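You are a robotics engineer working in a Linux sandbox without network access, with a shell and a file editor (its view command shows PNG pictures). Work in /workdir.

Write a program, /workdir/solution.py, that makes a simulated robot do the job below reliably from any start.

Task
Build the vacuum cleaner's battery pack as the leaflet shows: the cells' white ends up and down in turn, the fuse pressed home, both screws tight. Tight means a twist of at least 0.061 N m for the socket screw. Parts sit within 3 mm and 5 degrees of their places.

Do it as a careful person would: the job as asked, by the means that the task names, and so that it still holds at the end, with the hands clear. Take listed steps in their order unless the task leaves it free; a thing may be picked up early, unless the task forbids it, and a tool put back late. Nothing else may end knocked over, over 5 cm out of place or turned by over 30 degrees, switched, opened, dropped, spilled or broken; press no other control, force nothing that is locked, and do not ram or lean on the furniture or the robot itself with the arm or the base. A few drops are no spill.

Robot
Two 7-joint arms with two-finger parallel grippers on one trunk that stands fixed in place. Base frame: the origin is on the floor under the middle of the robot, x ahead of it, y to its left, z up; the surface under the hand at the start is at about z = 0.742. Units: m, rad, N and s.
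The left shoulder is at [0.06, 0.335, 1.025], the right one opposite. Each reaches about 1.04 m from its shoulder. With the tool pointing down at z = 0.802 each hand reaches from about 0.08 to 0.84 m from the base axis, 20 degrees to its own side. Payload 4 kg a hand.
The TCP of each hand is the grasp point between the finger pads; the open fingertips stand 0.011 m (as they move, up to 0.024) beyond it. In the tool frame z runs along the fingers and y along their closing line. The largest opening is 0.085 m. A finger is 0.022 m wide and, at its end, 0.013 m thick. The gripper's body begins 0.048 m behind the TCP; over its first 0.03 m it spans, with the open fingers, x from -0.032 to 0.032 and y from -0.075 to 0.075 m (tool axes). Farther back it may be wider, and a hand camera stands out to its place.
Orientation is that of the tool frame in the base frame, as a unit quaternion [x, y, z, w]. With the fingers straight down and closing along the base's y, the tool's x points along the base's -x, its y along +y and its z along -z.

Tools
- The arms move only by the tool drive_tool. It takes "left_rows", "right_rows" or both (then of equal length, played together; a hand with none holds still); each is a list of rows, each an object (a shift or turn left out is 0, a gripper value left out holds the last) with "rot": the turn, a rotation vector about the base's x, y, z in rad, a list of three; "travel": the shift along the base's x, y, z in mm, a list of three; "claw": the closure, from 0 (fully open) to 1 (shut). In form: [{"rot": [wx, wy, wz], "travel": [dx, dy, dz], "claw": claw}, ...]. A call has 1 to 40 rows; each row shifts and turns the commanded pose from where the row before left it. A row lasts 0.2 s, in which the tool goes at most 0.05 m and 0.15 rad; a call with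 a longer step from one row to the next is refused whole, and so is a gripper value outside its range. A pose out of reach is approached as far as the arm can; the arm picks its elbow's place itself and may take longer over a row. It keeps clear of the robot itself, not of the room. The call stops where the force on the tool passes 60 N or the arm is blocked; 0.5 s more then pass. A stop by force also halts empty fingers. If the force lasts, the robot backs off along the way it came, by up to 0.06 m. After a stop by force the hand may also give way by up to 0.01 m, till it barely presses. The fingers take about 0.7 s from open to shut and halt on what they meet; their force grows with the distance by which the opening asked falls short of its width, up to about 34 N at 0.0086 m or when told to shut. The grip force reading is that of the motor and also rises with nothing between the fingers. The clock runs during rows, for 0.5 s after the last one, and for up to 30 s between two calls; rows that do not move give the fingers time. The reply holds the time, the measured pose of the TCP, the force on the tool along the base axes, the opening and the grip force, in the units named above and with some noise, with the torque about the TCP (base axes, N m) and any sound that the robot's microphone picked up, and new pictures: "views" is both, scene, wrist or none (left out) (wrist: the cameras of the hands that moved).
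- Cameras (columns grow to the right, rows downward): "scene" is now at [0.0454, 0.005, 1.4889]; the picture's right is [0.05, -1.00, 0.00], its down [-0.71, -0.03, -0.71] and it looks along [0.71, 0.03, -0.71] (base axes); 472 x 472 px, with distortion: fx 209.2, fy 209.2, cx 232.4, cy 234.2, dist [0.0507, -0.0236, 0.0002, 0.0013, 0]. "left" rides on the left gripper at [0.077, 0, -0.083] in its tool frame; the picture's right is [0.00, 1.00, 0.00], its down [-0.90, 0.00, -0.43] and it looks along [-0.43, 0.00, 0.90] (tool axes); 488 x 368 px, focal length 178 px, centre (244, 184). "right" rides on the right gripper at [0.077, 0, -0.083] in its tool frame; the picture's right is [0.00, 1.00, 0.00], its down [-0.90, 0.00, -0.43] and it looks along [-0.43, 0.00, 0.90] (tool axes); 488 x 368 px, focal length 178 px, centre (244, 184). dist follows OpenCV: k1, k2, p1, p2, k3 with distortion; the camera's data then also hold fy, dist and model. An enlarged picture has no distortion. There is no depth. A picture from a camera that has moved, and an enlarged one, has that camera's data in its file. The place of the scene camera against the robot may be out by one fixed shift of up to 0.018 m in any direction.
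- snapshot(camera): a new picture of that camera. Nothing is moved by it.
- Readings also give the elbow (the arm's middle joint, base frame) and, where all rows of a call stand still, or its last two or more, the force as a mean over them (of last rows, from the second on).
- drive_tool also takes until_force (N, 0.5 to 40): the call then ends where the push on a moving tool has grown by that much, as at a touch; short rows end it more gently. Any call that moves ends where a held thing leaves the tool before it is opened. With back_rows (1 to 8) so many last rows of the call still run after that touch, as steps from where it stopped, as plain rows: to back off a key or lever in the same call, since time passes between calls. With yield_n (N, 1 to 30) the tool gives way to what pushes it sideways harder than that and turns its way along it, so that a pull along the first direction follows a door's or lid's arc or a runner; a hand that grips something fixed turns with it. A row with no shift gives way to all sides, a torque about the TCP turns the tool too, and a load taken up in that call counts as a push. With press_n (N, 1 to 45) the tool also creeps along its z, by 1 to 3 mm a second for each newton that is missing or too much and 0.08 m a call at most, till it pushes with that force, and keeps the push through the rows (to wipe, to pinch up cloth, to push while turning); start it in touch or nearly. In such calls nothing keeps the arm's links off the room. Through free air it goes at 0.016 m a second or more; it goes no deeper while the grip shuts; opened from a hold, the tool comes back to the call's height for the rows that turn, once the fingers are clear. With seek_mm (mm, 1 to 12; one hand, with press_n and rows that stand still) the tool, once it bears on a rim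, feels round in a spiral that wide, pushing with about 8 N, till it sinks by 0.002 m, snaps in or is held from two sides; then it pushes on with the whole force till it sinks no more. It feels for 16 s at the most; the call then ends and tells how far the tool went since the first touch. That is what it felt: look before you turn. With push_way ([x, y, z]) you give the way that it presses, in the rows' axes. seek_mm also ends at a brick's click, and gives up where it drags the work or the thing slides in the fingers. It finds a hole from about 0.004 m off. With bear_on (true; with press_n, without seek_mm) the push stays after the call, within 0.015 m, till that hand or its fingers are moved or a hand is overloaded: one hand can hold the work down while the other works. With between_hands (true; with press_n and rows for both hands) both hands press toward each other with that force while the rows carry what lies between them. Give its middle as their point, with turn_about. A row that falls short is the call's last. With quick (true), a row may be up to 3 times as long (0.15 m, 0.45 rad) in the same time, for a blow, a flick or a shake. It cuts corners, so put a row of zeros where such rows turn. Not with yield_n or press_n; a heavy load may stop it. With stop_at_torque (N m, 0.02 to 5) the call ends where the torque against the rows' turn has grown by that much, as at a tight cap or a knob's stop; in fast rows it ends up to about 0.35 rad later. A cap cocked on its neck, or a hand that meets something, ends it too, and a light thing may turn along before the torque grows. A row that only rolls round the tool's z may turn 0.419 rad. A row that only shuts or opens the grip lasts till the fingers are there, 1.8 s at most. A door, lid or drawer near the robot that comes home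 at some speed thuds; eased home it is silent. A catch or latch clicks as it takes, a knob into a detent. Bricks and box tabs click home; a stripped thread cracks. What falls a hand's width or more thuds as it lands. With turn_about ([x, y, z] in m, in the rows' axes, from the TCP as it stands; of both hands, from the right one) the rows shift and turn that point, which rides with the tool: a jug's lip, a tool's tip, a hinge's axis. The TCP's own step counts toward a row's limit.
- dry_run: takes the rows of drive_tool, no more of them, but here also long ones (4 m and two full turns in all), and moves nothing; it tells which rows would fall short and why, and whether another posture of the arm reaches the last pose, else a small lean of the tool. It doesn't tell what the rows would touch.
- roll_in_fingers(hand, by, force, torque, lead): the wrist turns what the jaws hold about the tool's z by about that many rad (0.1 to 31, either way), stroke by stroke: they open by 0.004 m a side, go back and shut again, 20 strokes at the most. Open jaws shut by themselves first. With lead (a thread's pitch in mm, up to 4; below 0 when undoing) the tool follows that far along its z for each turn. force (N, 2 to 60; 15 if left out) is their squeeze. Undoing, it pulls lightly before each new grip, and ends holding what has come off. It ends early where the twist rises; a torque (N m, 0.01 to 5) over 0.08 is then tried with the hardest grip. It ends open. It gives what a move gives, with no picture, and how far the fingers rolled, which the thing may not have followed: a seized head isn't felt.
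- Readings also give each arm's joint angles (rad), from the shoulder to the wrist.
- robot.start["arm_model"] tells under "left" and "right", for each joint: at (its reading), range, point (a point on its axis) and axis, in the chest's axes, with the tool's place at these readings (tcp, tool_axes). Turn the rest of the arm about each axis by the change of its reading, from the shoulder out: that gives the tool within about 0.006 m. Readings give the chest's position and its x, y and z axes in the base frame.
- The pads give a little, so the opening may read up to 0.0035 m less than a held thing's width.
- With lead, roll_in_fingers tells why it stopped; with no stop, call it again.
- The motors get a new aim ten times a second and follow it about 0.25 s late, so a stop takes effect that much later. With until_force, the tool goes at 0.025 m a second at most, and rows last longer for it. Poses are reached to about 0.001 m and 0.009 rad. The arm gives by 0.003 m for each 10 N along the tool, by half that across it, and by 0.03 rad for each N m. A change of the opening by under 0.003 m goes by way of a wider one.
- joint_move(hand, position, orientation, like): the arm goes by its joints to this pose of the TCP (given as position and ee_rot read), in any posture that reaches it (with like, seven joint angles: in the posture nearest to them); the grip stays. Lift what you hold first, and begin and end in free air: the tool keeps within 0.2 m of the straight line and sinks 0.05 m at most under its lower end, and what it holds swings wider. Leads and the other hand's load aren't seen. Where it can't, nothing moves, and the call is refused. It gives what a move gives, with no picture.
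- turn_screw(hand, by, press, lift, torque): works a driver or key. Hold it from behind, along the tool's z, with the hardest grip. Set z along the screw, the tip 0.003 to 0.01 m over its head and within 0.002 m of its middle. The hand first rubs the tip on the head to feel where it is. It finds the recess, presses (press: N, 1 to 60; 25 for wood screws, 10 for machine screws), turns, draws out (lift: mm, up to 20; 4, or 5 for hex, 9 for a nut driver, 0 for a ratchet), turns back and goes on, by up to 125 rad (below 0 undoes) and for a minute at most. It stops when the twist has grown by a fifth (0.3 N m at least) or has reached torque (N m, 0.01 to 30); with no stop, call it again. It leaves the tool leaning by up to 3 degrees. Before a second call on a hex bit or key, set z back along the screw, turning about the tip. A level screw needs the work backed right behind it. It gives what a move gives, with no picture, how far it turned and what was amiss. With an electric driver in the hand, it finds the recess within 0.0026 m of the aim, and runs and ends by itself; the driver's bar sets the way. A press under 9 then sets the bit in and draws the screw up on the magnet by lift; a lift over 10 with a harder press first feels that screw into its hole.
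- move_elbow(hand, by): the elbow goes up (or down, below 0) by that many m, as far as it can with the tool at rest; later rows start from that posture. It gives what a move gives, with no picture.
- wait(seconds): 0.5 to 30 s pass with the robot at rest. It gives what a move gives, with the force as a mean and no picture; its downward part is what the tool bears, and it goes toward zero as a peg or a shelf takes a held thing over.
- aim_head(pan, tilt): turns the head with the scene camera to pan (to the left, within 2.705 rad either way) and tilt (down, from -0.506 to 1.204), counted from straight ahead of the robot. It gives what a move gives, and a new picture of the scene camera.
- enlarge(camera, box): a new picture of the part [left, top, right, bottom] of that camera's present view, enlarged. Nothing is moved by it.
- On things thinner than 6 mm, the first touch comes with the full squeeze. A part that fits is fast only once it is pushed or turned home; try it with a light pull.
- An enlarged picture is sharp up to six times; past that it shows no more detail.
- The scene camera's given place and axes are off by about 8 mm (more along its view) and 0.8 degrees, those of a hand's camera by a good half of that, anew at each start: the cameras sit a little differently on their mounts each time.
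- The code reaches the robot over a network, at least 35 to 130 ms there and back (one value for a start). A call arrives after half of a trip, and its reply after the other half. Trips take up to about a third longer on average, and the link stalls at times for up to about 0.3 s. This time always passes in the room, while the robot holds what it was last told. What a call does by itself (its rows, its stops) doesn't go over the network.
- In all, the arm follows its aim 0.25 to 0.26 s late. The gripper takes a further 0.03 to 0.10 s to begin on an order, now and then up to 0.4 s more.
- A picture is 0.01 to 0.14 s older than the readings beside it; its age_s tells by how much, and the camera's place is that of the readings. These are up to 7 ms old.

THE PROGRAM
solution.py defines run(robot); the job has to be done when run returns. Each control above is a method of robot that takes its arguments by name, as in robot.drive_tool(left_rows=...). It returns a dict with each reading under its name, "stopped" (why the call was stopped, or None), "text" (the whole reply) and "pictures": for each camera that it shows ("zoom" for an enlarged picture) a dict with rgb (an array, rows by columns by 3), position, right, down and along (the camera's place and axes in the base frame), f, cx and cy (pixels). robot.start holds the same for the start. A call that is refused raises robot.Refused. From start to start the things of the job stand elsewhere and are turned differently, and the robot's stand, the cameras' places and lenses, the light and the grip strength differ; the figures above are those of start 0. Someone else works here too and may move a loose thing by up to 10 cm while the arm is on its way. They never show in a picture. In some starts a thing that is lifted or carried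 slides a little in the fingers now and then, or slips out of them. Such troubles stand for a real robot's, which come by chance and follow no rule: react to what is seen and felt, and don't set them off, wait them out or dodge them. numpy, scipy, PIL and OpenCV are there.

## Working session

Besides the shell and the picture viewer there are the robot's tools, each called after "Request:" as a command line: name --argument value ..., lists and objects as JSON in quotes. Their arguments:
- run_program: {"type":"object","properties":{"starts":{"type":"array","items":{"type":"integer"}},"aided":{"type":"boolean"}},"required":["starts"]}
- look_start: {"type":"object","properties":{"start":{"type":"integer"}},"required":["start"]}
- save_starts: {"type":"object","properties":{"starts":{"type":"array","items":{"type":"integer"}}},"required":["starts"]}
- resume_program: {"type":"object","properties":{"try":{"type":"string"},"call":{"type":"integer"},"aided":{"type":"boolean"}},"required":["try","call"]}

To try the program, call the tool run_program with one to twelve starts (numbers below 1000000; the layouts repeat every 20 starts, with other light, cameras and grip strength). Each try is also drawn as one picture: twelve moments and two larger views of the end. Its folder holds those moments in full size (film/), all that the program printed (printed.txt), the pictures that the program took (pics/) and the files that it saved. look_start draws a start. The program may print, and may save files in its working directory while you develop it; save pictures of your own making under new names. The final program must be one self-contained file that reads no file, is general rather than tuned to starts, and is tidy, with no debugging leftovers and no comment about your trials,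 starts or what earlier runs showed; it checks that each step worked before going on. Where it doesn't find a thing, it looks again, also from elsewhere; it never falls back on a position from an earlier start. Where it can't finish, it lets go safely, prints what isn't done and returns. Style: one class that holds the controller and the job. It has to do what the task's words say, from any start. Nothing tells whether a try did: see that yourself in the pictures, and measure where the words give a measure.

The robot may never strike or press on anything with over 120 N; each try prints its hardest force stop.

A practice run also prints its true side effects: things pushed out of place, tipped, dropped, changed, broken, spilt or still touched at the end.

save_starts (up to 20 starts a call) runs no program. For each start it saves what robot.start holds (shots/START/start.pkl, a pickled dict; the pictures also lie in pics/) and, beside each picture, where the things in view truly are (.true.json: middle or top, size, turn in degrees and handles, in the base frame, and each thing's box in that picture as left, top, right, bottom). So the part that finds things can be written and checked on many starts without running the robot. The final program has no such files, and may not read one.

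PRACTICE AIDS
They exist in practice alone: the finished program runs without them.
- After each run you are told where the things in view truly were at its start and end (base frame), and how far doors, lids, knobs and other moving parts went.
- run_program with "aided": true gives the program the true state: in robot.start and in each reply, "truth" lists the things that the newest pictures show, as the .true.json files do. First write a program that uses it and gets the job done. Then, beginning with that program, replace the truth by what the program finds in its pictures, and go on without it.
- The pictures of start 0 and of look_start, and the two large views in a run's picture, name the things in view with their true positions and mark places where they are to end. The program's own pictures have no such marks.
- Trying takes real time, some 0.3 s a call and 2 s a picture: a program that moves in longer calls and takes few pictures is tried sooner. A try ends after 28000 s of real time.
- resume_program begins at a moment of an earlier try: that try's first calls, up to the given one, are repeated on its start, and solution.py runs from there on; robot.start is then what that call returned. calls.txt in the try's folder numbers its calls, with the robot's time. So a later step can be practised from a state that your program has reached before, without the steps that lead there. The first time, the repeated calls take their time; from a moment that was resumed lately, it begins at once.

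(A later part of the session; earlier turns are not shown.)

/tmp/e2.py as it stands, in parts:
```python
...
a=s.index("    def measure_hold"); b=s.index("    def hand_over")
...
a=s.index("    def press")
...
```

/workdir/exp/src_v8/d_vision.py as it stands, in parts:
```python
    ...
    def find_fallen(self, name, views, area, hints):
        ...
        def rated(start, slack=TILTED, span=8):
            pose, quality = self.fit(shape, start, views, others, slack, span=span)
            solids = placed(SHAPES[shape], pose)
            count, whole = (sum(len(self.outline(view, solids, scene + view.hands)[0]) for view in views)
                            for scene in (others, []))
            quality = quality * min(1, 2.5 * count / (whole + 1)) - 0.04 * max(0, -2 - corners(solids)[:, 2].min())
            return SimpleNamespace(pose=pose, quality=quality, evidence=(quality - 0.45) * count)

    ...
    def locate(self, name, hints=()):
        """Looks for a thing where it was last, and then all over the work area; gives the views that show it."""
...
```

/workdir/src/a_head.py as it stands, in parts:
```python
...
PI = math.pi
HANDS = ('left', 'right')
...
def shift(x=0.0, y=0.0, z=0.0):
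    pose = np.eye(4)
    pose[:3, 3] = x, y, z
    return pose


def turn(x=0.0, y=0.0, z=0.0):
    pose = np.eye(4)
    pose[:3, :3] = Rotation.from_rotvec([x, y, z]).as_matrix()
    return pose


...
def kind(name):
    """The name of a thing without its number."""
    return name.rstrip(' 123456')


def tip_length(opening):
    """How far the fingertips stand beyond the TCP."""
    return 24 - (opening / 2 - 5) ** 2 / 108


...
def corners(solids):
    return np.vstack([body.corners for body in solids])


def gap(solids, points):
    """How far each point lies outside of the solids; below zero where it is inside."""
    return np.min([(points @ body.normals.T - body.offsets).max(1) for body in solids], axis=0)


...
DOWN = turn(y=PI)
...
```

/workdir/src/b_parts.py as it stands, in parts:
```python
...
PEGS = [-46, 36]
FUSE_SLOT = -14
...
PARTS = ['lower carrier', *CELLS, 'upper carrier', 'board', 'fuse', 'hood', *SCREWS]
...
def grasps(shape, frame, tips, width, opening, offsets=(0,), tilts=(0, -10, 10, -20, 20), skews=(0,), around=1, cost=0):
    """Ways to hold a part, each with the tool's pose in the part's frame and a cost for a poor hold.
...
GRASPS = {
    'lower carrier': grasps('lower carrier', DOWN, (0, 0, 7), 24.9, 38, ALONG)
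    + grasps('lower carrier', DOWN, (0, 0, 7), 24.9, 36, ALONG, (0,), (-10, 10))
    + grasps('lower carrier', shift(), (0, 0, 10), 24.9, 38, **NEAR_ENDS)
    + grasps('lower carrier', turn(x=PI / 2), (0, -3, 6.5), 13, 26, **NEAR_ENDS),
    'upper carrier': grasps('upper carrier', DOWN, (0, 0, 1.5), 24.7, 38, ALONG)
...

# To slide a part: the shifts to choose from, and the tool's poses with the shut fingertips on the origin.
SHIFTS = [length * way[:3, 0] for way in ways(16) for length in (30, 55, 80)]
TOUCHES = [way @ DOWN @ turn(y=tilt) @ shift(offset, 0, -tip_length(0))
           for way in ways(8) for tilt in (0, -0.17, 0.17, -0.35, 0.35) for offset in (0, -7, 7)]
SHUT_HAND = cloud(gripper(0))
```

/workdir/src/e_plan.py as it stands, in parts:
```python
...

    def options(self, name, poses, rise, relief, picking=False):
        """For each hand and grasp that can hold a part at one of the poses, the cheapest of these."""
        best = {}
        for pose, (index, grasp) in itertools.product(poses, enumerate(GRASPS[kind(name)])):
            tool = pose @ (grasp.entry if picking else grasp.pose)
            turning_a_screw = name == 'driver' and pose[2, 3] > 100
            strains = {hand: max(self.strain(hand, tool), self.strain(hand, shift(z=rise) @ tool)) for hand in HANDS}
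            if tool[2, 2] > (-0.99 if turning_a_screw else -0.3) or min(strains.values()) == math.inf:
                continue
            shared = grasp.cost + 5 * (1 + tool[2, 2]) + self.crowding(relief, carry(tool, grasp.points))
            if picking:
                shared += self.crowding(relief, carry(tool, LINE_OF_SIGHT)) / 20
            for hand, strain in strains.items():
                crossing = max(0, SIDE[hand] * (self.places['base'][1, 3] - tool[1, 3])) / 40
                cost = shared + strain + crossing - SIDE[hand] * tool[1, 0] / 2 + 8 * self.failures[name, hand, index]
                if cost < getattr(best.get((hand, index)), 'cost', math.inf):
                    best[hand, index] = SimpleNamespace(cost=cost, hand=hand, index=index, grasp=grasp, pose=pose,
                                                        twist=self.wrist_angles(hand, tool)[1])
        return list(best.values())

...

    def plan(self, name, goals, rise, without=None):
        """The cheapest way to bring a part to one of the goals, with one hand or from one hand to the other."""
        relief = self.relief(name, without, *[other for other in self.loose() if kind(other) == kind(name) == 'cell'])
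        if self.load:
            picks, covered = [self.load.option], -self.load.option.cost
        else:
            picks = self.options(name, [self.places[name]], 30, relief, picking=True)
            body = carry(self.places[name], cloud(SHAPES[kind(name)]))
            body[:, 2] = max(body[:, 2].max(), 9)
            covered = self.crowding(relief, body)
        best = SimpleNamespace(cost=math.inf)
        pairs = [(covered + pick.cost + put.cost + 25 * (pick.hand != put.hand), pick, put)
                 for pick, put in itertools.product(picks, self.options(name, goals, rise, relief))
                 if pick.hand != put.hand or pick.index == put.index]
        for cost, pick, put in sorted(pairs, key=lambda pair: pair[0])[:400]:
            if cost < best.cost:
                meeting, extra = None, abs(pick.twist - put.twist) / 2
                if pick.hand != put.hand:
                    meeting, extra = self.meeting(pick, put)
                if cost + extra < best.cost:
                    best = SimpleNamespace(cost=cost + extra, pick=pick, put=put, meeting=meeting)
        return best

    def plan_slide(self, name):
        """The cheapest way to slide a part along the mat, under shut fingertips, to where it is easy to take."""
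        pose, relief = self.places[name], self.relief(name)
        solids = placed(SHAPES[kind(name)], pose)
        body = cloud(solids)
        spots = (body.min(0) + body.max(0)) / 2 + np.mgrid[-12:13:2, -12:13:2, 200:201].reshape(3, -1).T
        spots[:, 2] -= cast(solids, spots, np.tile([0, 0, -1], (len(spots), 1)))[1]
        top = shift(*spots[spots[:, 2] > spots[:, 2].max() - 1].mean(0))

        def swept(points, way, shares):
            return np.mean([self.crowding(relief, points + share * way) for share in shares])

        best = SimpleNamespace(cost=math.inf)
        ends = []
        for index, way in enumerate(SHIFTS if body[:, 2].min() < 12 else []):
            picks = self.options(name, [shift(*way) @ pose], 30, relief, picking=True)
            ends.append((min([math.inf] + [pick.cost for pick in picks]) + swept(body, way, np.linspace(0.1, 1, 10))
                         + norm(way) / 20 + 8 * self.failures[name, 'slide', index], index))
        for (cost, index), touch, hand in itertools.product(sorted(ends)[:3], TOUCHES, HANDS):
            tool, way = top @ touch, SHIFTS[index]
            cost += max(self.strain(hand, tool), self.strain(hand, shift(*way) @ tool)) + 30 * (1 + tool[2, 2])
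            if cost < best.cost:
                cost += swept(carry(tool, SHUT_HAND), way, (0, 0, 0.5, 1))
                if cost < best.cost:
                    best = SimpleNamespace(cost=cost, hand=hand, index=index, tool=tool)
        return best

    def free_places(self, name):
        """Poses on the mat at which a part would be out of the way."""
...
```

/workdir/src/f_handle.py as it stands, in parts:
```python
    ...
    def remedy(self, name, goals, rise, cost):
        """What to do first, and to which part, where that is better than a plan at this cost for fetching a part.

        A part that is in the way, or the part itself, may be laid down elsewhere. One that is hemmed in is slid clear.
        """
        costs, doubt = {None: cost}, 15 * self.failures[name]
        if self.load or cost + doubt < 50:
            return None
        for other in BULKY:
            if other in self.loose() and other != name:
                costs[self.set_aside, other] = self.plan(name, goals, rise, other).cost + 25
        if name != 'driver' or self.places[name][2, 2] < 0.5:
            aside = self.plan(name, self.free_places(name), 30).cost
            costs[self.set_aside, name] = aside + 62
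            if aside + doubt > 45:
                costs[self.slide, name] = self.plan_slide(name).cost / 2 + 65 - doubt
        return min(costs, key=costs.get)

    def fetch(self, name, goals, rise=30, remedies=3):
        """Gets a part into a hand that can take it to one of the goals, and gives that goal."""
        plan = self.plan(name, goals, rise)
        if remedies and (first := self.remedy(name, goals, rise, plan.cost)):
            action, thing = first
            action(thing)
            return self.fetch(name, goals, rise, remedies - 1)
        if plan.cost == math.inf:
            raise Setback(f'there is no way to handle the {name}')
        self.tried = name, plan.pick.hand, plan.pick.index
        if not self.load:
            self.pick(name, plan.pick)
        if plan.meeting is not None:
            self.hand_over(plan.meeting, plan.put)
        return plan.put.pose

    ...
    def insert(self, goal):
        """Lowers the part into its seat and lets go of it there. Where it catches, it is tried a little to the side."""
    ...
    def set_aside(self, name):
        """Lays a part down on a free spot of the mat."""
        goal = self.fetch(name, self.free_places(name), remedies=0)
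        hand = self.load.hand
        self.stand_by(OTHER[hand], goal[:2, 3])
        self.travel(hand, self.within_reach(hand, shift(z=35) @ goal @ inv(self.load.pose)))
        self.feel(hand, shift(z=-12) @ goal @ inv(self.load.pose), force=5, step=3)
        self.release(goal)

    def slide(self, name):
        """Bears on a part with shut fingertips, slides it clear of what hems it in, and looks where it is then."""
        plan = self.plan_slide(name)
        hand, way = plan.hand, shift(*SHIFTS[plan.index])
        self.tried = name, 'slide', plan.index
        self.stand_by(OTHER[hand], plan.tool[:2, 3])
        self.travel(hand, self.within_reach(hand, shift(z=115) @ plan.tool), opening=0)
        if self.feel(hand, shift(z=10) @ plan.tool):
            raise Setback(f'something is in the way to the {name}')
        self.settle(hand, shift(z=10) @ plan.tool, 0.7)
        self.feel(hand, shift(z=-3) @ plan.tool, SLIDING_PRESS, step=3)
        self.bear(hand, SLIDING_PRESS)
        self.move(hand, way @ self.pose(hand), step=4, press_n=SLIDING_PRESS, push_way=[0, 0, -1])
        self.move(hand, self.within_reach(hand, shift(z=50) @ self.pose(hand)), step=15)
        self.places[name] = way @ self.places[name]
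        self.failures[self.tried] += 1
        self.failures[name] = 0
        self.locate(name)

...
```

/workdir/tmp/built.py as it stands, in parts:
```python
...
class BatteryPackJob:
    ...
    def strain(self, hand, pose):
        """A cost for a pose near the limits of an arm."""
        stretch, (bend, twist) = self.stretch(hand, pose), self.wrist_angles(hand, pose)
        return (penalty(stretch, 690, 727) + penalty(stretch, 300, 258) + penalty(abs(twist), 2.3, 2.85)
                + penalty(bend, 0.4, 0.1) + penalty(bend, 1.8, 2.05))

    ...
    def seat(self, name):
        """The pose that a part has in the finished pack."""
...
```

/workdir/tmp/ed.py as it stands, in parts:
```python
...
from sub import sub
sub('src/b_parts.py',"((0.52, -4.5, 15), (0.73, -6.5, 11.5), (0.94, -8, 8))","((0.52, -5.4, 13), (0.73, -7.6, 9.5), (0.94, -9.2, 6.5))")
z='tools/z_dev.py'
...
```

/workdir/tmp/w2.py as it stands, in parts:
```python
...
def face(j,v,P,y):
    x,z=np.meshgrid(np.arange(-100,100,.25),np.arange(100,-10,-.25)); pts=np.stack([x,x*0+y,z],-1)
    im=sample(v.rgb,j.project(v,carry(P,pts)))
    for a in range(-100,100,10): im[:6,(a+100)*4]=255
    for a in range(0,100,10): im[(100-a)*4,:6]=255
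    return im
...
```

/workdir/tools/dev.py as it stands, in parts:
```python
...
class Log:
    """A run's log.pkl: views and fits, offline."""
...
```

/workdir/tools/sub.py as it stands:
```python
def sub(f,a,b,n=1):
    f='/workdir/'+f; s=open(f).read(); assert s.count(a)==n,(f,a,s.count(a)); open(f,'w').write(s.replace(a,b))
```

```bash
cd /workdir; cat src/a_head.py; cat tools/build.sh; cat tools/z_dev.py; cat exp/near.py; cat tmp/x3.py tmp/y4.py tmp/y3.py
```

```text
"""Builds the vacuum cleaner's battery pack with two arms.

Lengths are in mm and heights count from the work mat. Poses are 4 x 4 matrices.
A part's own frame has x along its length and z up, with the origin under its middle.
"""
import itertools
import math
from collections import Counter
from types import SimpleNamespace

import cv2
import numpy as np
from numpy.linalg import inv, norm
from scipy.spatial.transform import Rotation

PI = math.pi
HANDS = ('left', 'right')
OTHER = {'left': 'right', 'right': 'left'}
SIDE = {'left': 1, 'right': -1}
Setback = RuntimeError


def shift(x=0.0, y=0.0, z=0.0):
    pose = np.eye(4)
    pose[:3, 3] = x, y, z
    return pose


def turn(x=0.0, y=0.0, z=0.0):
    pose = np.eye(4)
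    pose[:3, :3] = Rotation.from_rotvec([x, y, z]).as_matrix()
    return pose


def carry(pose, points):
    """The points, given in the frame of the pose, in the frame that the pose is given in."""
    return np.asarray(points, float) @ pose[:3, :3].T + pose[:3, 3]


def step_between(start, goal):
    """The shift and the rotation vector that lead from one pose to another."""
    return goal[:3, 3] - start[:3, 3], Rotation.from_matrix(goal[:3, :3] @ start[:3, :3].T).as_rotvec()


def turned_in_place(pose, rotation):
    """The pose, turned about its own origin by a rotation vector."""
    return shift(*pose[:3, 3]) @ turn(*rotation) @ shift(*-pose[:3, 3]) @ pose


def heading(pose):
    """The turn about z that points the same way as a pose."""
    return turn(z=math.atan2(pose[1, 0], pose[0, 0]))


def wrap(angle):
    return (angle + PI) % (2 * PI) - PI


def unit(vectors):
    return vectors / (norm(vectors, axis=-1, keepdims=True) + 1e-12)


def swing(source, target):
    """The shortest rotation vector that turns one direction into another."""
    axis = np.cross(source, target)
    return unit(axis) * math.atan2(norm(axis), np.dot(source, target))


def penalty(value, easy, limit):
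    """A cost that is nothing up to the easy value, grows towards the limit and is endless past it."""
    share = (value - easy) / (limit - easy)
    return math.inf if share > 1 else 5 * max(share, 0) ** 2


def ways(count):
    """That many turns about z, evenly spread."""
    return [turn(z=2 * PI * index / count) for index in range(count)]


def kind(name):
    """The name of a thing without its number."""
    return name.rstrip(' 123456')


def tip_length(opening):
    """How far the fingertips stand beyond the TCP."""
    return 24 - (opening / 2 - 5) ** 2 / 108


def solid(paint, size, low, high, at=(0, 0), top=None, top_at=None, radius=0.0, facets=3):
    """An upright convex body: a box of a size (length, width) or a round one of a diameter.

    Its top may have another size and middle. It keeps its face planes, and points along its edges
    with their directions and the normals of the two faces that meet there.
    """
    rings = []
    for measure, middle, height in ((size, at, low), (top or size, top_at or at, high)):
        round_body = np.isscalar(measure)
        half = np.broadcast_to(measure, 2) / 2
        corner = half[0] if round_body else radius
        count = 2 * facets if round_body else facets if radius else 1
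        angles = (np.arange(4 * count) + 0.5) * PI / 2 / count
        spokes = np.stack([np.cos(angles), np.sin(angles)], 1)
        ring = middle + np.sign(spokes) * (half - corner) + spokes * corner / math.cos(PI / 4 / count)
        rings.append(np.column_stack([ring, np.full(len(ring), height)]))
    bottom, crown = rings
    walls = unit(np.cross(np.roll(bottom, -1, 0) - bottom, crown - bottom))
    up = np.tile([0.0, 0.0, 1.0], (len(walls), 1))
    starts = np.vstack([bottom, crown, bottom])
    runs = np.vstack([np.roll(bottom, -1, 0), np.roll(crown, -1, 0), crown]) - starts
    faces = np.stack([np.vstack([walls] * 3), np.vstack([-up, up, np.roll(walls, 1, 0)])], 1)
    lengths = norm(runs, axis=1)
    counts = np.round(lengths / (0.4 + 0.012 * max(np.max(size), high - low))).astype(int)
    counts[:2 * len(walls)] = np.maximum(counts[:2 * len(walls)], 1)
    edge = np.repeat(np.arange(len(runs)), counts)
    share = np.concatenate([(np.arange(n) + 0.5) / n for n in counts if n])
    return SimpleNamespace(
        paint=paint, corners=np.vstack(rings), normals=np.vstack([walls, [[0, 0, -1], [0, 0, 1]]]),
        offsets=np.r_[(walls * bottom).sum(1), -low, high],
        points=starts[edge] + share[:, None] * runs[edge], directions=unit(runs)[edge], faces=faces[edge])


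def mark(paint, size, height, at=(0, 0), **shape):
    """A flat patch, or the mouth of a hole, that shows on a level face."""
    return solid(paint, size, height - 0.03, height + 0.03, at, **shape)


def edge_on(body, eye):
    """Whether a solid is a flat patch that is seen at too low an angle to make it out."""
    return sum(body.offsets[-2:]) < 0.1 and abs(body.normals[-1] @ unit(eye - body.corners[0])) < 0.25


def placed(solids, pose):
    """The solids, moved to a pose."""
    turned = pose[:3, :3].T
    return [SimpleNamespace(paint=body.paint, corners=carry(pose, body.corners), points=carry(pose, body.points),
                            normals=body.normals @ turned, offsets=body.offsets + body.normals @ turned @ pose[:3, 3],
                            directions=body.directions @ turned, faces=body.faces @ turned) for body in solids]


def corners(solids):
    return np.vstack([body.corners for body in solids])


def gap(solids, points):
    """How far each point lies outside of the solids; below zero where it is inside."""
    return np.min([(points @ body.normals.T - body.offsets).max(1) for body in solids], axis=0)


def cloud(solids):
    """Points that are spread over the faces of the solids."""
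    points = [corners(solids)]
    for body in solids:
        low, high = body.corners.min(0), body.corners.max(0)
        pitch = max(high - low) / 8
        steps = [np.linspace(start, end, int((end - start) / pitch) + 2) for start, end in zip(low, high)]
        grid = np.stack(np.meshgrid(*steps), -1).reshape(-1, 3)
        points.append(grid[np.abs(gap([body], grid) + pitch / 2) < pitch / 2 + 0.01])
    return np.vstack(points)


def gripper(opening):
    """The solids of a hand, in its tool frame."""
    tip, pad = tip_length(opening), opening / 2
    solids = [solid('dark', (128, 90), -260, -110, (26, 0), radius=25), solid('dark', (30, 26), -115, -81, (83, 0)),
              solid('dark', (92, 76), -200, -83, (-8, 0), radius=20), solid('dark', (64, 84), -100, -48)]
    for side in (-1, 1):
        solids += [solid('dark', (22, 13), tip - 37, tip, (0, side * (pad + 6.5))),
                   solid('dark', (39, 50), -48, tip - 37, (0, side * 50), (27, 25), (0, side * (pad + 12.5))),
                   solid('dark', (39, 50), -95, -48, (0, side * 50))]
    return solids


def cast(solids, origins, directions):
    """For each ray, the index of the first solid that it meets (-1 if none) and how far along."""
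    first, reach = np.full(len(directions), -1), np.full(len(directions), np.inf)
    for index, body in enumerate(solids):
        rate = directions @ body.normals.T + 1e-12
        along = (body.offsets - origins @ body.normals.T) / rate
        enter = np.where(rate < 0, along, -np.inf).max(1)
        hit = (enter < np.where(rate > 0, along, np.inf).min(1)) & (enter < reach) & (enter > 0)
        first[hit], reach[hit] = index, enter[hit]
    return first, reach


def sample(image, pixels):
    """The image at these pixels (an array with two leading axes); zero outside of it."""
    pixels = pixels.astype(np.float32)
    return cv2.remap(image, pixels[..., 0], pixels[..., 1], cv2.INTER_LINEAR)


DOWN = turn(y=PI)
CAMERA_MOUNT = shift(77, 0, -83.3) @ turn(y=-0.4444) @ turn(z=PI / 2)
LINE_OF_SIGHT = np.linspace([8, 0, 5], [77, 0, -125], 12)
FOCAL_LENGTH = 178.5
PICTURE_SIZE = np.array([488, 368])
CLEAR_OF_FINGERS = [101, 0, 387, 215]
FULL_OPENING = 85.2
UPPER_ARM, FOREARM, WRIST_LENGTH = 421, 314, 310
GRID_PITCH = 50
STAGE = 60
HOOD_TOP = 99
SCREW_PRESS = 8
SLIDING_PRESS = 4
TWIST = 0.11
TRIES = 6
#!/bin/bash
# build.sh 'opts' -> dev build; build.sh final -> plain
cd /workdir
if [ "$1" = final ]; then cat src/*.py > solution.py; else (cat src/*.py; echo; echo "OPTS='''$1 '''"; cat tools/z_dev.py) > solution.py; fi
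python -m pyflakes solution.py 2>/dev/null; python -c "import ast;ast.parse(open('solution.py').read())"


# ======== development only ========
import pickle, time, sys, traceback
np.set_printoptions(precision=1, suppress=True, linewidth=200)
TRUE_NAMES={'lower carrier':'lower cell carrier','upper carrier':'upper cell carrier','board':'protection board','hood':'pack hood','base':'pack base','fuse':'pack fuse','screw':'socket screw','driver':'hex screwdriver','cell':'pack cell'}
class Done(BaseException): pass
class Dev(BatteryPackJob):
    def __init__(s, robot):
        super().__init__(robot); s.n=0; s.armed=None; s.rng=np.random.default_rng(); s.f=open('log.txt','w'); s.pics=[]; s.fits=[]; s.truth=[]; s.t0=time.time(); s.opts={}; exec(OPTS,s.opts)
        if 'variants' in s.opts:
            import os
            for i in range(99):
                try: os.close(os.open(f'/workdir/tmp/lock{i}',os.O_CREAT|os.O_EXCL)); break
                except FileExistsError: pass
            s.opts.update(s.opts['variants'][i%len(s.opts['variants'])]); s.note('VARIANT',i)
        globals()['TRIES']=s.opts.get('tries',3); s.to_drop=list(s.opts.get('drop',[]))
    def note(s,*a):
        print(f'[{s.n} t={s.readings["time_s"]:.0f} r={time.time()-s.t0:.0f}]',*[round(float(x),2) if isinstance(x,float) else x for x in a],file=s.f,flush=True)
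    def send(s,control,**kw):
        s.n+=1; L=s.load
        if s.armed is not None and L and control=='drive_tool' and L.hand+'_rows' in kw and 'press_n' not in kw:
            rows=kw[L.hand+'_rows']
            if len(rows)>s.armed:
                k=s.armed; s.armed=None; rows=rows[:k+3]; rows[k]=dict(rows[k],claw=max(0.,1-(L.grasp.width+7)/FULL_OPENING))
                s.readings.update(s.robot.drive_tool(**{L.hand+'_rows':rows})); s.note('DROP',L.name,s.carried()[:3,3])
                control,kw='wait',dict(seconds=2)
            else: s.armed-=len(rows)
        try: r=super().send(control,**kw)
        except Exception as e: s.note('  EXC',control,sys._getframe(1).f_code.co_name,e); raise
        if 'truth' in r and control=='enlarge':
            t=r['truth']; s.truth+=t['things'] if isinstance(t,dict) else t
        if control=='wait': s.truth=[]
        if control=='turn_screw': s.note('  TURN',r.get('turned'),r['stopped'],r[kw['hand']+'_torque'],r[kw['hand']+'_contact_force'],r[kw['hand']+'_joint angles'][6])
        lines=[l for l in r['text'].split('\n') if not any(l.startswith(k+':') for k in s.readings) and l.strip() and not l.startswith(('chest','head','truth','left_','right_'))]
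        if control!='enlarge' and (lines or r['stopped']) and 'as was asked' not in (r['stopped'] or '') and 'amount asked' not in (r['stopped'] or '') or 'heard' in r['text'] or 'sound' in r['text']: s.note('  TEXT',control,r['stopped'],' | '.join(lines)[:400])
        return r
    def develop(s,hand,picture):
        v=super().develop(hand,picture); v.id=len(s.pics)
        s.pics.append(dict(hand=hand,picture=dict(picture,rgb=cv2.imencode('.png',picture['rgb'])[1]),readings={k:x for k,x in s.readings.items() if k not in('pictures','text','truth','arm_model')},errors={h:list(e) for h,e in s.reading_errors.items()}))
        return v
    def versus(s,shape,pose):
        c=carry(pose,corners(SHAPES[shape])); m=(c.min(0)+c.max(0))/2
        T=[x for x in s.truth if x['name']==TRUE_NAMES.get(shape)]
        if not T: return ''
        x=min(T,key=lambda x:norm(np.array(x['centre'])*1000-s.origin-m)); l=corners(SHAPES[shape]); m=carry(pose,(l.min(0)+l.max(0))/2)
        return f"err {m-(np.array(x['centre'])*1000-s.origin)} foot {c[:,2].min()-x['foot_top_z'][0]*1000+742:.1f} tilt {np.degrees(np.arccos(np.clip(pose[2,2],-1,1))):.1f}/{x['tilt']}"
    def fit(s,shape,pose,views,others,slack,pivot=None,span=8.0):
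        P,q=super().fit(shape,pose,views,others,slack,pivot,span); who=sys._getframe(1).f_code.co_name
        if who in('best_fit','<listcomp>'): who=sys._getframe(2).f_code.co_name
        if who not in('find','rated'):
            ref=pivot if pivot is not None else shift(*carry(pose,SHAPES[shape][0].corners.mean(0))); D=inv(ref)@P@inv(pose)@ref
            s.note('  fit',len(s.fits),who,shape,f'q={q:.2f}','d',D[:3,3],np.degrees(Rotation.from_matrix(D[:3,:3]).as_rotvec()),s.versus(shape,P))
            s.fits.append(dict(who=who,shape=shape,pose=pose,views=[v.id for v in views],places=dict(s.places),slack=slack,pivot=pivot,span=span,result=P,q=q,truth=list(s.truth),mounts=dict(s.mounts)))
        return P,q
    def find(s,name,views,area,*a):
        r=super().find(name,views,area,*a); s.note('  find',name,[round(float(q),2) for _,q in r[:4]],r[0][0][:3,3],s.versus(kind(name),r[0][0]) if len(views)==2 else ''); return r
    def plan(s,name,*a,**k):
        p=super().plan(name,*a,**k)
        s.note('  plan',name,p.cost,*([p.pick.hand,p.pick.index,p.put.hand,p.put.index] if p.cost<1e9 else []),a[2:]); return p
    def feel(s,hand,goal,force=8,step=5):
        r=super().feel(hand,goal,force,step); d=step_between(goal,s.pose(hand))[0]
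        if r or step<4: s.note('  feel',sys._getframe(1).f_code.co_name,r,d,s.readings[hand+'_contact_force'])
        return r
    def height_over(s,goal):
        h=super().height_over(goal)
        if h!=getattr(s,'lasth',0): s.note('  over',h,s.readings[s.load.hand+'_contact_force'])
        s.lasth=h; return h
    def set_aside(s,name): s.note('ASIDE',name); return super().set_aside(name)
    def plan_slide(s,name):
        t=time.time(); p=super().plan_slide(name)
        s.note('  plan_slide',name,p.cost,*([p.hand,SHIFTS[p.index],p.tool[:3,3],p.tool[:3,0]*10,p.tool[:3,2]*10] if p.cost<1e9 else []),f'{time.time()-t:.0f}s'); return p
    def slide(s,name):
        a=s.places[name]; s.note('SLIDE',name,a[:3,3]-s.places['base'][:3,3],a[:3,0]*10,a[2,:3]*10); super().slide(name); b=s.places[name]
        s.note('  slid',name,extent(name,b).mean(0)-extent(name,a).mean(0),b[:3,0]*10,b[2,:3]*10)
    def recover(s):
        s.note('RECOVER',s.tried)
        try: return super().recover()
        except Exception as e:
            s.note('SETBACK(recover)',e)
            if not isinstance(e,Setback): traceback.print_exc(file=s.f)
            raise
    def step(s,action,name):
        if name in s.opts.get('skip',[]) or action in s.opts.get('skip',[]): return
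        s.note('STEP',action,name)
        try:
            if action=='install' and name in s.opts.get('dry',[]):
                seat=s.places['base']@shift(z=64); s.bring_over(s.fetch(name,[seat@w for w in ways(PLACINGS.get(kind(name),1))]),120); s.set_aside(name)
            else: getattr(BatteryPackJob,action)(s,name)
        except Exception as e:
            s.note('SETBACK',e)
            if not isinstance(e,Setback): traceback.print_exc(file=s.f)
            raise
        finally: s.save()
        if (action,name)==s.opts.get('last'): raise Done
    def survey(s,name): s.step('survey',name)
    def install(s,name): s.step('install',name)
    def tighten(s,name): s.step('tighten',name)
    def stow(s,name): s.step('stow',name)
    def press(s,hand,point,force):
        h=super().press(hand,point,force); s.note('  press',h); return h
    def grip(s,name,option):
        try: super().grip(name,option)
        finally: s.note('  grip',name,option.hand,option.index,s.opening(option.hand),s.readings[option.hand+'_contact_force'])
        if name in s.to_drop: s.to_drop.remove(name); s.armed=int(s.rng.integers(*s.opts.get('rows',(6,26))))
    def find_fallen(s,name,views,area,hints):
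        t=time.time(); P,q=BatteryPackJob.find_fallen(s,name,views,area,hints)
        s.note('  fallen',len(s.fits),name,f'q={q:.2f}',P[:3,3],P[2,:3]*10,s.versus(kind(name),P),f'{time.time()-t:.0f}s')
        s.fits.append(dict(who='fallen',shape=kind(name),name=name,pose=P,area=area,hints=hints,views=[v.id for v in views],places=dict(s.places),result=P,q=q,truth=list(s.truth),mounts=dict(s.mounts)))
        return P,q
    def dry(s,name):
        if name=='driver':
            s.bring_over(s.fetch(name,[shift(*carry(s.places['base'],[75,0,113]))@w for w in ways(8)],3),125); s.armed=None; return BatteryPackJob.stow(s,name)
        height={'hood':10,'lower carrier':4,'fuse':77,'screw':91,'cell':6}.get(kind(name),64)
        seat=s.places['base']@shift(z=height)
        if name in CELLS[3:]: seat=seat@shift(z=65)@turn(x=PI)
        s.bring_over(s.fetch(name,[seat@w for w in ways(PLACINGS.get(kind(name),1))],93 if name=='hood' else 30),120); s.armed=None
        if kind(name)=='cell': s.insert_in_tray(name)
        else: s.set_aside(name)
    def insert_in_tray(s,name): s.set_aside(name)
    def cycles(s):
        well=True
        for name in s.opts['cycle']:
            if time.time()-s.t0>s.opts['limit']: break
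            if name=='+none': continue
            if name.startswith('+'): s.attempt(s.install,name[1:]); s.done.add(('install',name[1:])); continue
            if s.load: s.attempt(s.withdraw)
            s.to_drop=[name]; s.note('CYCLE',name); well=True; s.tried=None; s.failures.clear()
            for k in range(4):
                try:
                    if not well: s.recover()
                    s.dry(name); well=True; break
                except Exception as e:
                    well=False; s.armed=None; s.note('SETBACK',e)
                    if not isinstance(e,Setback): traceback.print_exc(file=s.f)
                    if 'nowhere' in str(e) or time.time()-s.t0>s.opts['limit']+400: break
            s.note('RESULT',name,'ok' if well else 'FAILED',k,'undropped' if s.to_drop else ''); s.save()
            if not well:
                s.attempt(s.free_hands); s.opts['cycle'][:]=[n if n!=name else '+none' for n in s.opts['cycle']]
    def state(s,tag):
        h=s.load.hand; s.note('  S',tag,'tip',s.carried()[:3,3]-np.r_[s.head,0],f'roll {s.roll(h):.2f}',s.readings[h+'_contact_force'],s.readings[h+'_torque'][2])
    def aim(s,name,nudge,height):
        super().aim(name,nudge,height); s.head=s.places[name][:2,3]; x=''
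        for e in s.truth:
            c=np.array(e['centre'])*1000-s.origin
            if e['name']=='socket screw' and norm(c[:2]-s.head)<20: x=f" screw {c[:2]-s.head} top {e['foot_top_z'][1]*1000-742:.0f} est {s.places[name][2,3]+21:.1f}"+x
            if e['name']=='pack hood': x+=f" hood {e['foot_top_z'][1]*1000-742:.0f}/{e['tilt']}"
        s.state('aim'+x)
    def stroke(s,angle):
        if angle>1: s.state('down')
        r=super().stroke(angle); s.state(f'stroke {r}'); return r
    def draw_out(s,height): super().draw_out(height); s.state('out')
    def save(s): pickle.dump(dict(pics=s.pics,fits=s.fits,hues=s.hues,places=s.places,clutter=getattr(s,'clutter',None)),open('log.pkl','wb'))
def run(robot):
    j=Dev(robot)
    try:
        if 'script' in j.opts: j.survey('work area'); exec(open(j.opts['script']).read(),dict(globals(),j=j)); raise Done
        if 'cycle' in j.opts: j.survey('work area'); j.cycles(); raise Done
        j.run()
        while j.opts.get('persist') and (left:=[x for x in STEPS if x not in j.done]): j.note('GIVEN UP',left[0]); j.done.add(left[0]); j.tried=None; j.run()
        if 'after' in j.opts: exec(open(j.opts['after']).read(),dict(globals(),j=j))
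    except Done: pass
    except Exception: traceback.print_exc(); traceback.print_exc(file=j.f)
    j.note('END'); j.save(); print('calls',j.n,'pictures',len(j.pics),'sim',j.readings['time_s'],'real',round(time.time()-j.t0))
def goals(name):
    if name=='driver': return [shift(*carry(j.places['base'],[75,0,113]))@w for w in ways(8)],3
    height={'hood':10,'lower carrier':4,'fuse':77,'screw':91,'cell':6,'board':75}.get(kind(name),64)
    seat=j.places['base']@shift(POSTS[0] if kind(name)=='screw' else 0,0,height)
    return [seat@w for w in ways(PLACINGS.get(kind(name),1))],93 if name=='hood' else 30
def get(name):
    well=j.well
    for k in range(5):
        try:
            if not well: j.recover()
            g=j.fetch(name,*goals(name)); j.well=True
            if j.last: j.note('RESULT',j.last,'ok',k)
            j.last=None; return g
        except Exception as e:
            well=False; j.note('SETBACK',e)
            if not isinstance(e,Setback): traceback.print_exc(file=j.f)
            if 'nowhere' in str(e) or time.time()-j.t0>j.opts['limit']+300: break
    j.note('RESULT',j.last,'FAILED'); j.last=None; j.attempt(j.free_hands); j.well=True; j.save()
j.well,j.last=True,None
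for name,*drops in j.opts['todo']:
    if time.time()-j.t0>j.opts['limit']: break
    j.tried=None; j.failures.clear()
    if not drops:
        for k in range(3):
            if j.attempt(j.install,name): break
            j.attempt(j.recover)
        j.done.add(('install',name)); continue
    for dx in drops+[None]:
        goal=get(name)
        if goal is None: break
        j.failures.clear(); L=j.load
        if dx is None or time.time()-j.t0>j.opts['limit']:
            if ('install',name) in j.opts.get('keep',[]): break
            j.attempt(j.stow if name=='driver' else j.set_aside,name); break
        try:
            over=turned_in_place(at_height(name,goal,125),[0,0,j.rng.uniform(-.2,.2)]); dy=j.rng.uniform(-25,25)-(40 if kind(name) in('screw','driver') else 0)
            j.stand_by(OTHER[L.hand]); j.travel(L.hand,j.within_reach(L.hand,shift(dx,dy)@over@inv(L.pose)))
            j.last=f'{name} dx={dx}'; j.note('DROP',j.last,j.carried()[:3,3]-j.places['base'][:3,3])
            j.readings.update(j.robot.drive_tool(**{L.hand+'_rows':[{'claw':max(0,1-(L.grasp.width+7)/FULL_OPENING)}]})); j.send('wait',seconds=2)
        except Exception as e: j.well=False
        j.save()
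from w1 import *
for a in sys.argv[1:]:
    run,ks=a.split(':'); L=Log(run)
    for k in map(int,ks.split(',')):
        f,V,O=L.setup(k); j=L.j; t=time.time()
        P,q=j.find_fallen(f['name'],V,f['area'],f['hints']); print(run,k,f['name'],f'q {f["q"]:.2f}->{q:.2f}',versus(f['shape'],P,f['truth']),round(time.time()-t),flush=True)
        if f['name'] in('board','lower carrier','hood'):
            j.places[f['name']]=P; j.load=None; seat=j.places['base']@shift(z={'hood':10,'lower carrier':4}.get(f['name'],64))
            p=j.plan(f['name'],[seat@w for w in ways(PLACINGS.get(f['name'],1))],30); print('   plan',round(p.cost,1),*([p.pick.hand,p.pick.index,p.put.hand,p.put.index] if p.cost<1e9 else []))
import sys; sys.path.insert(0,'/workdir/tools')
from dev import *
G=Log(sys.argv[1]); j=G.j
f=[f for f in G.fits if f['who']=='pick' and f['shape']=='board'][-1]
j.places=dict(f['places']); j.readings=G.pics[0]['readings']; j.done={('install',n) for n in PARTS[:PARTS.index('board')]}
B=j.places['base'][:3,3]
for dx,dy,yaw in ((37,0,90),(33,0,90),(45,30,80),(60,0,90),(75,0,90),(-40,0,90),(55,0,60),(80,0,0)):
    j.places['board']=shift(*B+[dx,dy,0])@turn(z=np.radians(yaw))
    t=time.time(); p=j.plan('board',[j.seat('board')],30); t1=time.time(); q=j.plan_slide('board')
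    print(dx,dy,yaw,'plan',round(p.cost),'slide',round(q.cost),q.hand,SHIFTS[q.index],q.tool[:3,3]-B,q.tool[:3,0],q.tool[:3,2],f'{t1-t:.1f} {time.time()-t1:.1f}s')
import os; os.environ["OMP_NUM_THREADS"]="1"
import sys,glob,pickle,numpy as np
src=''.join(open(f).read() for f in sorted(glob.glob('/workdir/src/*.py')))
new=src.replace("solid('dark', (128, 90), -260, -135, (26, 0), radius=25)","solid('dark', (128, 90), -260, -110, (26, 0), radius=25)")
assert new!=src
A={};B={};exec(src,A);exec(new,B)
from types import SimpleNamespace
for run in sys.argv[1:]:
    L=pickle.load(open(f'/workdir/runs/{run}/log.pkl','rb')); seen=set(); out=[]
    for f in L['fits']:
        if f['who']!='pick': continue
        names=[n for n,p in f['places'].items() if A['kind'](n)==f['shape'] and np.allclose(p[:3,3],f['pose'][:3,3])]
        if not names or names[0] in seen or names[0] in('cell 3','cell 5','cell 4'): continue
        name=names[0]; seen.add(name); res=[]
        for M in (A,B):
            j=M['BatteryPackJob'](SimpleNamespace(start=L['pics'][0]['readings'])); j.places=dict(f['places']); j.clutter=L['clutter']; j.area=M['WORK_AREA']+j.places['base'][:2,3]
            P=M['PARTS']; j.done={('install',n) for n in (P[:P.index(name)] if name in P else P)}
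            if name=='driver':
                o=M['shift'](*j.places['screw 1'][:2,3],113); p=j.plan(name,[o@w for w in M['ways'](8)],3)
            else:
                s=j.seat(name); p=j.plan(name,[s@w for w in M['ways'](M['PLACINGS'].get(f['shape'],1))],max(M['FITTING'][f['shape']][0]+5,30))
            res.append((round(p.cost,1),)+((p.pick.hand[0],p.pick.index,p.put.hand[0],p.put.index) if p.cost<1e9 else ()))
        if res[0][1:]!=res[1][1:] or abs(res[0][0]-res[1][0])>1: out.append(f'{name}: {res[0]} -> {res[1]}'.replace('np.float64',''))
    print(run,len(seen),out,flush=True)
```

```bash
cd /workdir; cp -r src exp/src_v9; cat tools/sub.py; cat > tmp/e40.py <<'EOF'
import sys; sys.path.insert(0,'/workdir/tools')
from sub import sub
sub('src/b_parts.py', """# To slide a part: the shifts to choose from, and the tool's poses with the shut fingertips on the origin.
SHIFTS = [length * way[:3, 0] for way in ways(16) for length in (30, 55, 80)]
TOUCHES = [way @ DOWN @ turn(y=tilt) @ shift(offset, 0, -tip_length(0))
           for way in ways(8) for tilt in (0, -0.17, 0.17, -0.35, 0.35) for offset in (0, -7, 7)]
""", """# Holds that need little room beside a long part. They serve only to lay it down elsewhere.
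LENGTHWISE = DOWN @ turn(z=PI / 2)
LEANING_AWAY = {'offsets': (0, -5, 5), 'tilts': (0, -10, 10, -20, 20, -30, 30), 'cost': 4}
PINCHES = {
    'board': grasps('board', LENGTHWISE, (FUSE_SLOT, 0, 3.5), 23.6, 33, **LEANING_AWAY),
    'upper carrier': [grasp for x in PEGS
                      for grasp in grasps('upper carrier', LENGTHWISE, (x, 0, 11.3), 3, 14, **LEANING_AWAY)],
}

# To slide a part: the shifts to choose from, and the tool's poses with the shut fingertips on the origin, each with
# a cost for bearing on the part with a slanting face.
SHIFTS = [length * way[:3, 0] for way in ways(16) for length in (30, 55, 80)]
TOUCHES = [(way @ DOWN @ turn(y=tilt) @ shift(offset, 0, -tip_length(0)),
            8 * abs(tilt) + abs(offset) / 10 + 3 * abs(10 * tilt - offset * abs(tilt)))
           for way in ways(8) for tilt in (0, -0.17, 0.17, -0.35, 0.35) for offset in (0, -6, 6, -10, 10)]
""")
sub('src/a_head.py', "SLIDING_PRESS = 4", "SLIDING_PRESS = 6")
sub('src/e_plan.py', """    def options(self, name, poses, rise, relief, picking=False):
        \"\"\"For each hand and grasp that can hold a part at one of the poses, the cheapest of these.\"\"\"
        best = {}
        for pose, (index, grasp) in itertools.product(poses, enumerate(GRASPS[kind(name)])):""",
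"""    def options(self, name, holds, poses, rise, relief, picking=False):
        \"\"\"For each hand and hold with which a part can be at one of the poses, the cheapest of these.\"\"\"
        best = {}
        for pose, (index, grasp) in itertools.product(poses, enumerate(holds)):""")
sub('src/e_plan.py', """    def plan(self, name, goals, rise, without=None):
        \"\"\"The cheapest way to bring a part to one of the goals, with one hand or from one hand to the other.\"\"\"
        relief =""", """    def plan(self, name, goals=None, rise=30, without=None):
        \"\"\"The cheapest way to bring a part to one of the goals, with one hand or from one hand to the other.

        Without goals, any free place will do.
        \"\"\"
        holds = GRASPS[kind(name)] + ([] if goals else PINCHES.get(name, []))
        relief =""")
sub('src/e_plan.py', "picks = self.options(name, [self.places[name]], 30, relief, picking=True)", "picks = self.options(name, holds, [self.places[name]], 30, relief, picking=True)")
sub('src/e_plan.py', """        best = SimpleNamespace(cost=math.inf)
        pairs = [(covered + pick.cost + put.cost + 25 * (pick.hand != put.hand), pick, put)
                 for pick, put in itertools.product(picks, self.options(name, goals, rise, relief))
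                 if pick.hand != put.hand or pick.index == put.index]
""", """        puts = self.options(name, holds, goals or self.free_places(name), rise, relief)
        pairs = [(covered + pick.cost + put.cost + 25 * (pick.hand != put.hand), pick, put)
                 for pick, put in itertools.product(picks, puts) if pick.hand != put.hand or pick.index == put.index]
        best = SimpleNamespace(cost=math.inf)
""")
sub('src/e_plan.py', "picks = self.options(name, [shift(*way) @ pose], 30, relief, picking=True)", "picks = self.options(name, GRASPS[kind(name)], [shift(*way) @ pose], 30, relief, picking=True)")
sub('src/e_plan.py', """        for (cost, index), touch, hand in itertools.product(sorted(ends)[:3], TOUCHES, HANDS):
            tool, way = top @ touch, SHIFTS[index]
            cost += max(self.strain(hand, tool), self.strain(hand, shift(*way) @ tool)) + 30 * (1 + tool[2, 2])
""", """        for (cost, index), (touch, slant), hand in itertools.product(sorted(ends)[:3], TOUCHES, HANDS):
            tool, way = top @ touch, SHIFTS[index]
            cost += slant + max(self.strain(hand, tool), self.strain(hand, shift(*way) @ tool))
""")
sub('src/f_handle.py', "aside = self.plan(name, self.free_places(name), 30).cost", "aside = self.plan(name).cost")
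sub('src/f_handle.py', "if aside + doubt > 45:", "if aside + doubt > 55:")
sub('src/f_handle.py', "def fetch(self, name, goals, rise=30, remedies=3):", "def fetch(self, name, goals=None, rise=30, remedies=3):")
sub('src/f_handle.py', "goal = self.fetch(name, self.free_places(name), remedies=0)", "goal = self.fetch(name, remedies=0)")
sub('src/f_handle.py', """            action(thing)
""", """            action(thing)
            self.failures[thing] = 0
""")
sub('src/f_handle.py', """        self.failures[name] = 0
        self.locate(name)""", """        self.locate(name)""")
sub('src/d_vision.py', """            quality = quality * min(1, 2.5 * count / (whole + 1)) - 0.04 * max(0, -2 - corners(solids)[:, 2].min())
""", """            quality *= min(1, 2.5 * count / (whole + 1))
            quality -= 0.04 * max(0, -2 - corners(solids)[:, 2].min())
            quality -= 0.3 * (gap(others, solids[0].corners.mean(0, keepdims=True))[0] < -1)
""")
EOF
python tmp/e40.py; cat > tmp/y4.py <<'EOF'
import sys; sys.path.insert(0,'/workdir/tools')
from dev import *
G=Log(sys.argv[1]); j=G.j
for name in ('board','upper carrier'):
  f=[f for f in G.fits if f['who']=='pick' and f['shape']==name][-1]
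  j.places=dict(f['places']); j.readings=G.pics[0]['readings']; j.done={('install',n) for n in PARTS[:PARTS.index(name)]}
  B=j.places['base'][:3,3]
  for dx,dy,yaw,z in ((37,0,90,0),(33,0,90,0),(33,30,90,7),(45,30,80,0),(60,0,90,0),(75,0,90,0),(-40,0,90,0),(-34,0,-90,0),(55,0,60,0),(80,0,0,0)):
    j.places[name]=shift(*B+[dx,dy,z])@turn(z=np.radians(yaw))
    t=time.time(); p=j.plan(name,[j.seat(name)],30); a=j.plan(name); t1=time.time(); q=j.plan_slide(name); r=j.remedy(name,[j.seat(name)],30,p.cost)
    T=j.places[name]@a.pick.grasp.pose
    print(name,dx,dy,yaw,'plan',round(p.cost),'aside',round(a.cost),a.pick.hand,a.pick.index-len(GRASPS[name]),T[:3,2]*10,T[:3,0]*10,'slide',round(q.cost),r and (r[0].__name__,r[1]),f'{t1-t:.1f} {time.time()-t1:.1f}s',flush=True)
EOF
ls runs | tail -30; cat tools/dev.py | head -40
```

```text
def sub(f,a,b,n=1):
    f='/workdir/'+f; s=open(f).read(); assert s.count(a)==n,(f,a,s.count(a)); open(f,'w').write(s.replace(a,b))
027_start40
027_start60
028_start40
028_start80
033_start106
033_start119
033_start141
033_start156
034_start102
034_start153
034_start164
034_start60
035_start109
035_start110
035_start114
035_start156
036_start103
036_start107
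036_start115
036_start119
037_start201
037_start208
037_start217
037_start218
038_start101
038_start118
039_start105
039_start108
039_start117
039_start118
"""Offline harness: the job's vision on logged pictures."""
import os; os.environ["OMP_NUM_THREADS"]=os.environ["OPENBLAS_NUM_THREADS"]="1"
import pickle,sys,glob,time,numpy as np,cv2
sys.path.insert(0,'/workdir/tools')
from mont import mont
np.set_printoptions(precision=2,suppress=True,linewidth=200)
src=''.join(open(f).read() for f in sorted(glob.glob('/workdir/src/*.py')))
open('/workdir/tmp/built.py','w').write(src)
exec(compile(src,'/workdir/tmp/built.py','exec'))
TRUTH=pickle.load(open('/workdir/tmp/truth.pkl','rb'))
NAMES={'lower carrier':'lower cell carrier','upper carrier':'upper cell carrier','board':'protection board','hood':'pack hood','base':'pack base','fuse':'pack fuse','screw':'socket screw','driver':'hex screwdriver','cell':'pack cell'}
def load(n,upto=None,tags=None):
    L=pickle.load(open(f'/workdir/data/{n}.pkl','rb'))
    j=BatteryPackJob(SimpleNamespace(start=L[0][2])); V={}
    V['start']=[j.develop(h,L[0][2]['pictures'][h]) for h in HANDS]
    for v,h in zip(V['start'],HANDS): v.rgb=L[0][2]['pictures'][h]['rgb']
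    for t,h,r in L[1:upto]:
        if tags and t not in tags: continue
        j.readings=r; v=j.develop(h,r['pictures']['zoom']); v.rgb=r['pictures']['zoom']['rgb']; V.setdefault(t,[]).append(v)
    return j,V,L
def true(n,name,k=0):
    t=TRUTH[n]['things'][NAMES[name]][k]; c=np.array(t['centre'])*1000-[0,0,742]; return c,np.radians(t['yaw']),t
def true_base(n):
    c=true(n,'base')[0]; return shift(c[0],c[1]-7,0)@turn(z=-PI/2)
PCOL=dict(mat=(90,120,160),dark=(0,0,0),light=(255,255,255),green=(0,170,0),blue=(0,0,255),tan=(200,150,100),yellow=(255,255,0),red=(255,0,0),orange=(255,128,0))
def painted(v):
    o=sum(v.paints[p][...,None]*np.array(c,np.float32) for p,c in PCOL.items())+(1-sum(v.paints[p] for p in PCOL))[...,None]*np.array([255,0,255])
    return o.clip(0,255).astype(np.uint8)
def mounted(n,upto=None,tags=None):
    j,V,L=load(n,upto,tags); j.mounts=dict(pickle.load(open('/workdir/tmp/mounts.pkl','rb'))[n]); j.places['base']=true_base(n); j.map_corner=true_base(n)[:2,3]+[-150,-470]; return j,V,L
def overlay(j,v,shape,pose,others=[],scale=2,crop=False,img=None):
    im=cv2.resize(v.rgb if img is None else img,None,fx=scale,fy=scale,interpolation=cv2.INTER_CUBIC)
    p,o,a,b=j.outline(v,placed(SHAPES[shape],pose),others+v.hands)
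    if len(p):
        off,cl,_,px=j.edges(v,p,o,a,b,.8); uv=(j.project(v,p)+.5)*scale-.5
        for q,f,c,x in zip(uv,off,cl,px): cv2.circle(im,tuple(np.round(q*16).astype(int)),14,(0,255,0) if c>.5 and abs(f)<.4+.8*x else (255,0,255),-1,cv2.LINE_AA,4)
        if crop:
            c=(uv.min(0)+uv.max(0))/2; r=max(np.ptp(uv,axis=0)/[1.33,1])*.6+10; im=cv2.warpAffine(im,np.array([[184/r,0,244-c[0]*184/r],[0,184/r,184-c[1]*184/r]]),(488,368),flags=cv2.INTER_AREA)
    return im
def wire(j,v,solids,scale=1):
```

```bash
cd /workdir; timeout 500 python tmp/y4.py 036_start103 2>&1 | tail -30 & (cd tmp; timeout 500 python x3.py 039_start117:11,13,19 2>&1 | tail); wait
```

```text
039_start117 11 screw 1 q 0.85->0.85 err [143.89 -61.34  -0.85] foot -1.8/-3 top 7.8/10 tilt 81.7/82 15
039_start117 13 screw 1 q 0.85->0.85 err [1.65 1.15 5.37] foot -2.1/-3 top 17.7/10 tilt 136.8/82 16
039_start117 19 screw 1 q 0.87->0.87 err [-1.23 -0.9   3.37] foot 2.6/0 top 24.4/21 tilt 8.9/0 10
board 37 0 90 plan 186 aside 18 left 5 [-1.74  0.   -9.85] [ 9.85  0.   -1.74] slide 16 ('set_aside', 'board') 1.3 3.4s
board 33 0 90 plan 189 aside 24 left 19 [-1.74  0.   -9.85] [ 9.85  0.   -1.74] slide 13 ('set_aside', 'board') 1.8 4.1s
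board 33 30 90 plan 187 aside 19 left 5 [-1.74  0.   -9.85] [ 9.85  0.   -1.74] slide 27 ('set_aside', 'board') 1.4 3.6s
board 45 30 80 plan 186 aside 13 left 15 [  0.   0. -10.] [ 9.85 -1.74  0.  ] slide 7 ('set_aside', 'board') 1.5 3.2s
board 60 0 90 plan 48 aside 12 left 1 [  0.   0. -10.] [10.  0.  0.] slide 5 None 1.9 2.0s
board 75 0 90 plan 186 aside 12 left 1 [  0.   0. -10.] [10.  0.  0.] slide 9 ('set_aside', 'board') 2.1 4.3s
board -40 0 90 plan 186 aside 17 left 28 [  0.   0. -10.] [-10.   0.  -0.] slide 5 ('set_aside', 'board') 1.3 4.1s
board -34 0 -90 plan 186 aside 24 left 18 [ 1.74 -0.   -9.85] [9.85 0.   1.74] slide 5 ('set_aside', 'board') 1.3 4.1s
board 55 0 60 plan 202 aside 45 left 41 [-4.33  2.5  -8.66] [ 7.5  -4.33 -5.  ] slide 27 ('set_aside', 'board') 2.0 3.2s
board 80 0 0 plan 185 aside 184 left -55 [  0.   0. -10.] [10.  0.  0.] slide 64 ('slide', 'board') 1.3 4.7s
upper carrier 37 0 90 plan 195 aside 33 left 79 [-3.42  0.   -9.4 ] [ 9.4   0.   -3.42] slide 66 ('set_aside', 'upper carrier') 3.4 11.7s
upper carrier 33 0 90 plan 197 aside 36 left 79 [-3.42  0.   -9.4 ] [ 9.4   0.   -3.42] slide 72 ('set_aside', 'upper carrier') 4.1 12.0s
upper carrier 33 30 90 plan 197 aside 32 left 5 [-1.74  0.   -9.85] [ 9.85  0.   -1.74] slide 30 ('set_aside', 'upper carrier') 3.6 13.0s
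upper carrier 45 30 80 plan 195 aside 27 left 57 [  0.   0. -10.] [ 9.85 -1.74  0.  ] slide 7 ('set_aside', 'upper carrier') 4.0 8.9s
upper carrier 60 0 90 plan 41 aside 18 left -73 [  0.   0. -10.] [ 0. 10.  0.] slide 8 None 2.5 5.3s
upper carrier 75 0 90 plan 48 aside 24 left -69 [  0.   0. -10.] [ 0. 10.  0.] slide 9 None 2.6 5.5s
upper carrier -40 0 90 plan 195 aside 32 left 3 [ 1.74  0.   -9.85] [9.85 0.   1.74] slide 23 ('set_aside', 'upper carrier') 2.9 11.9s
upper carrier -34 0 -90 plan 194 aside 37 left 78 [ 3.42  0.   -9.4 ] [9.4  0.   3.42] slide 42 ('set_aside', 'upper carrier') 3.8 10.3s
upper carrier 55 0 60 plan 73 aside 49 left -69 [  0.   0. -10.] [5.   8.66 0.  ] slide 47 None 3.9 10.4s
upper carrier 80 0 0 plan 159 aside 150 left -145 [  0.   0. -10.] [10.  0.  0.] slide 68 ('slide', 'upper carrier') 2.5 16.5s
```

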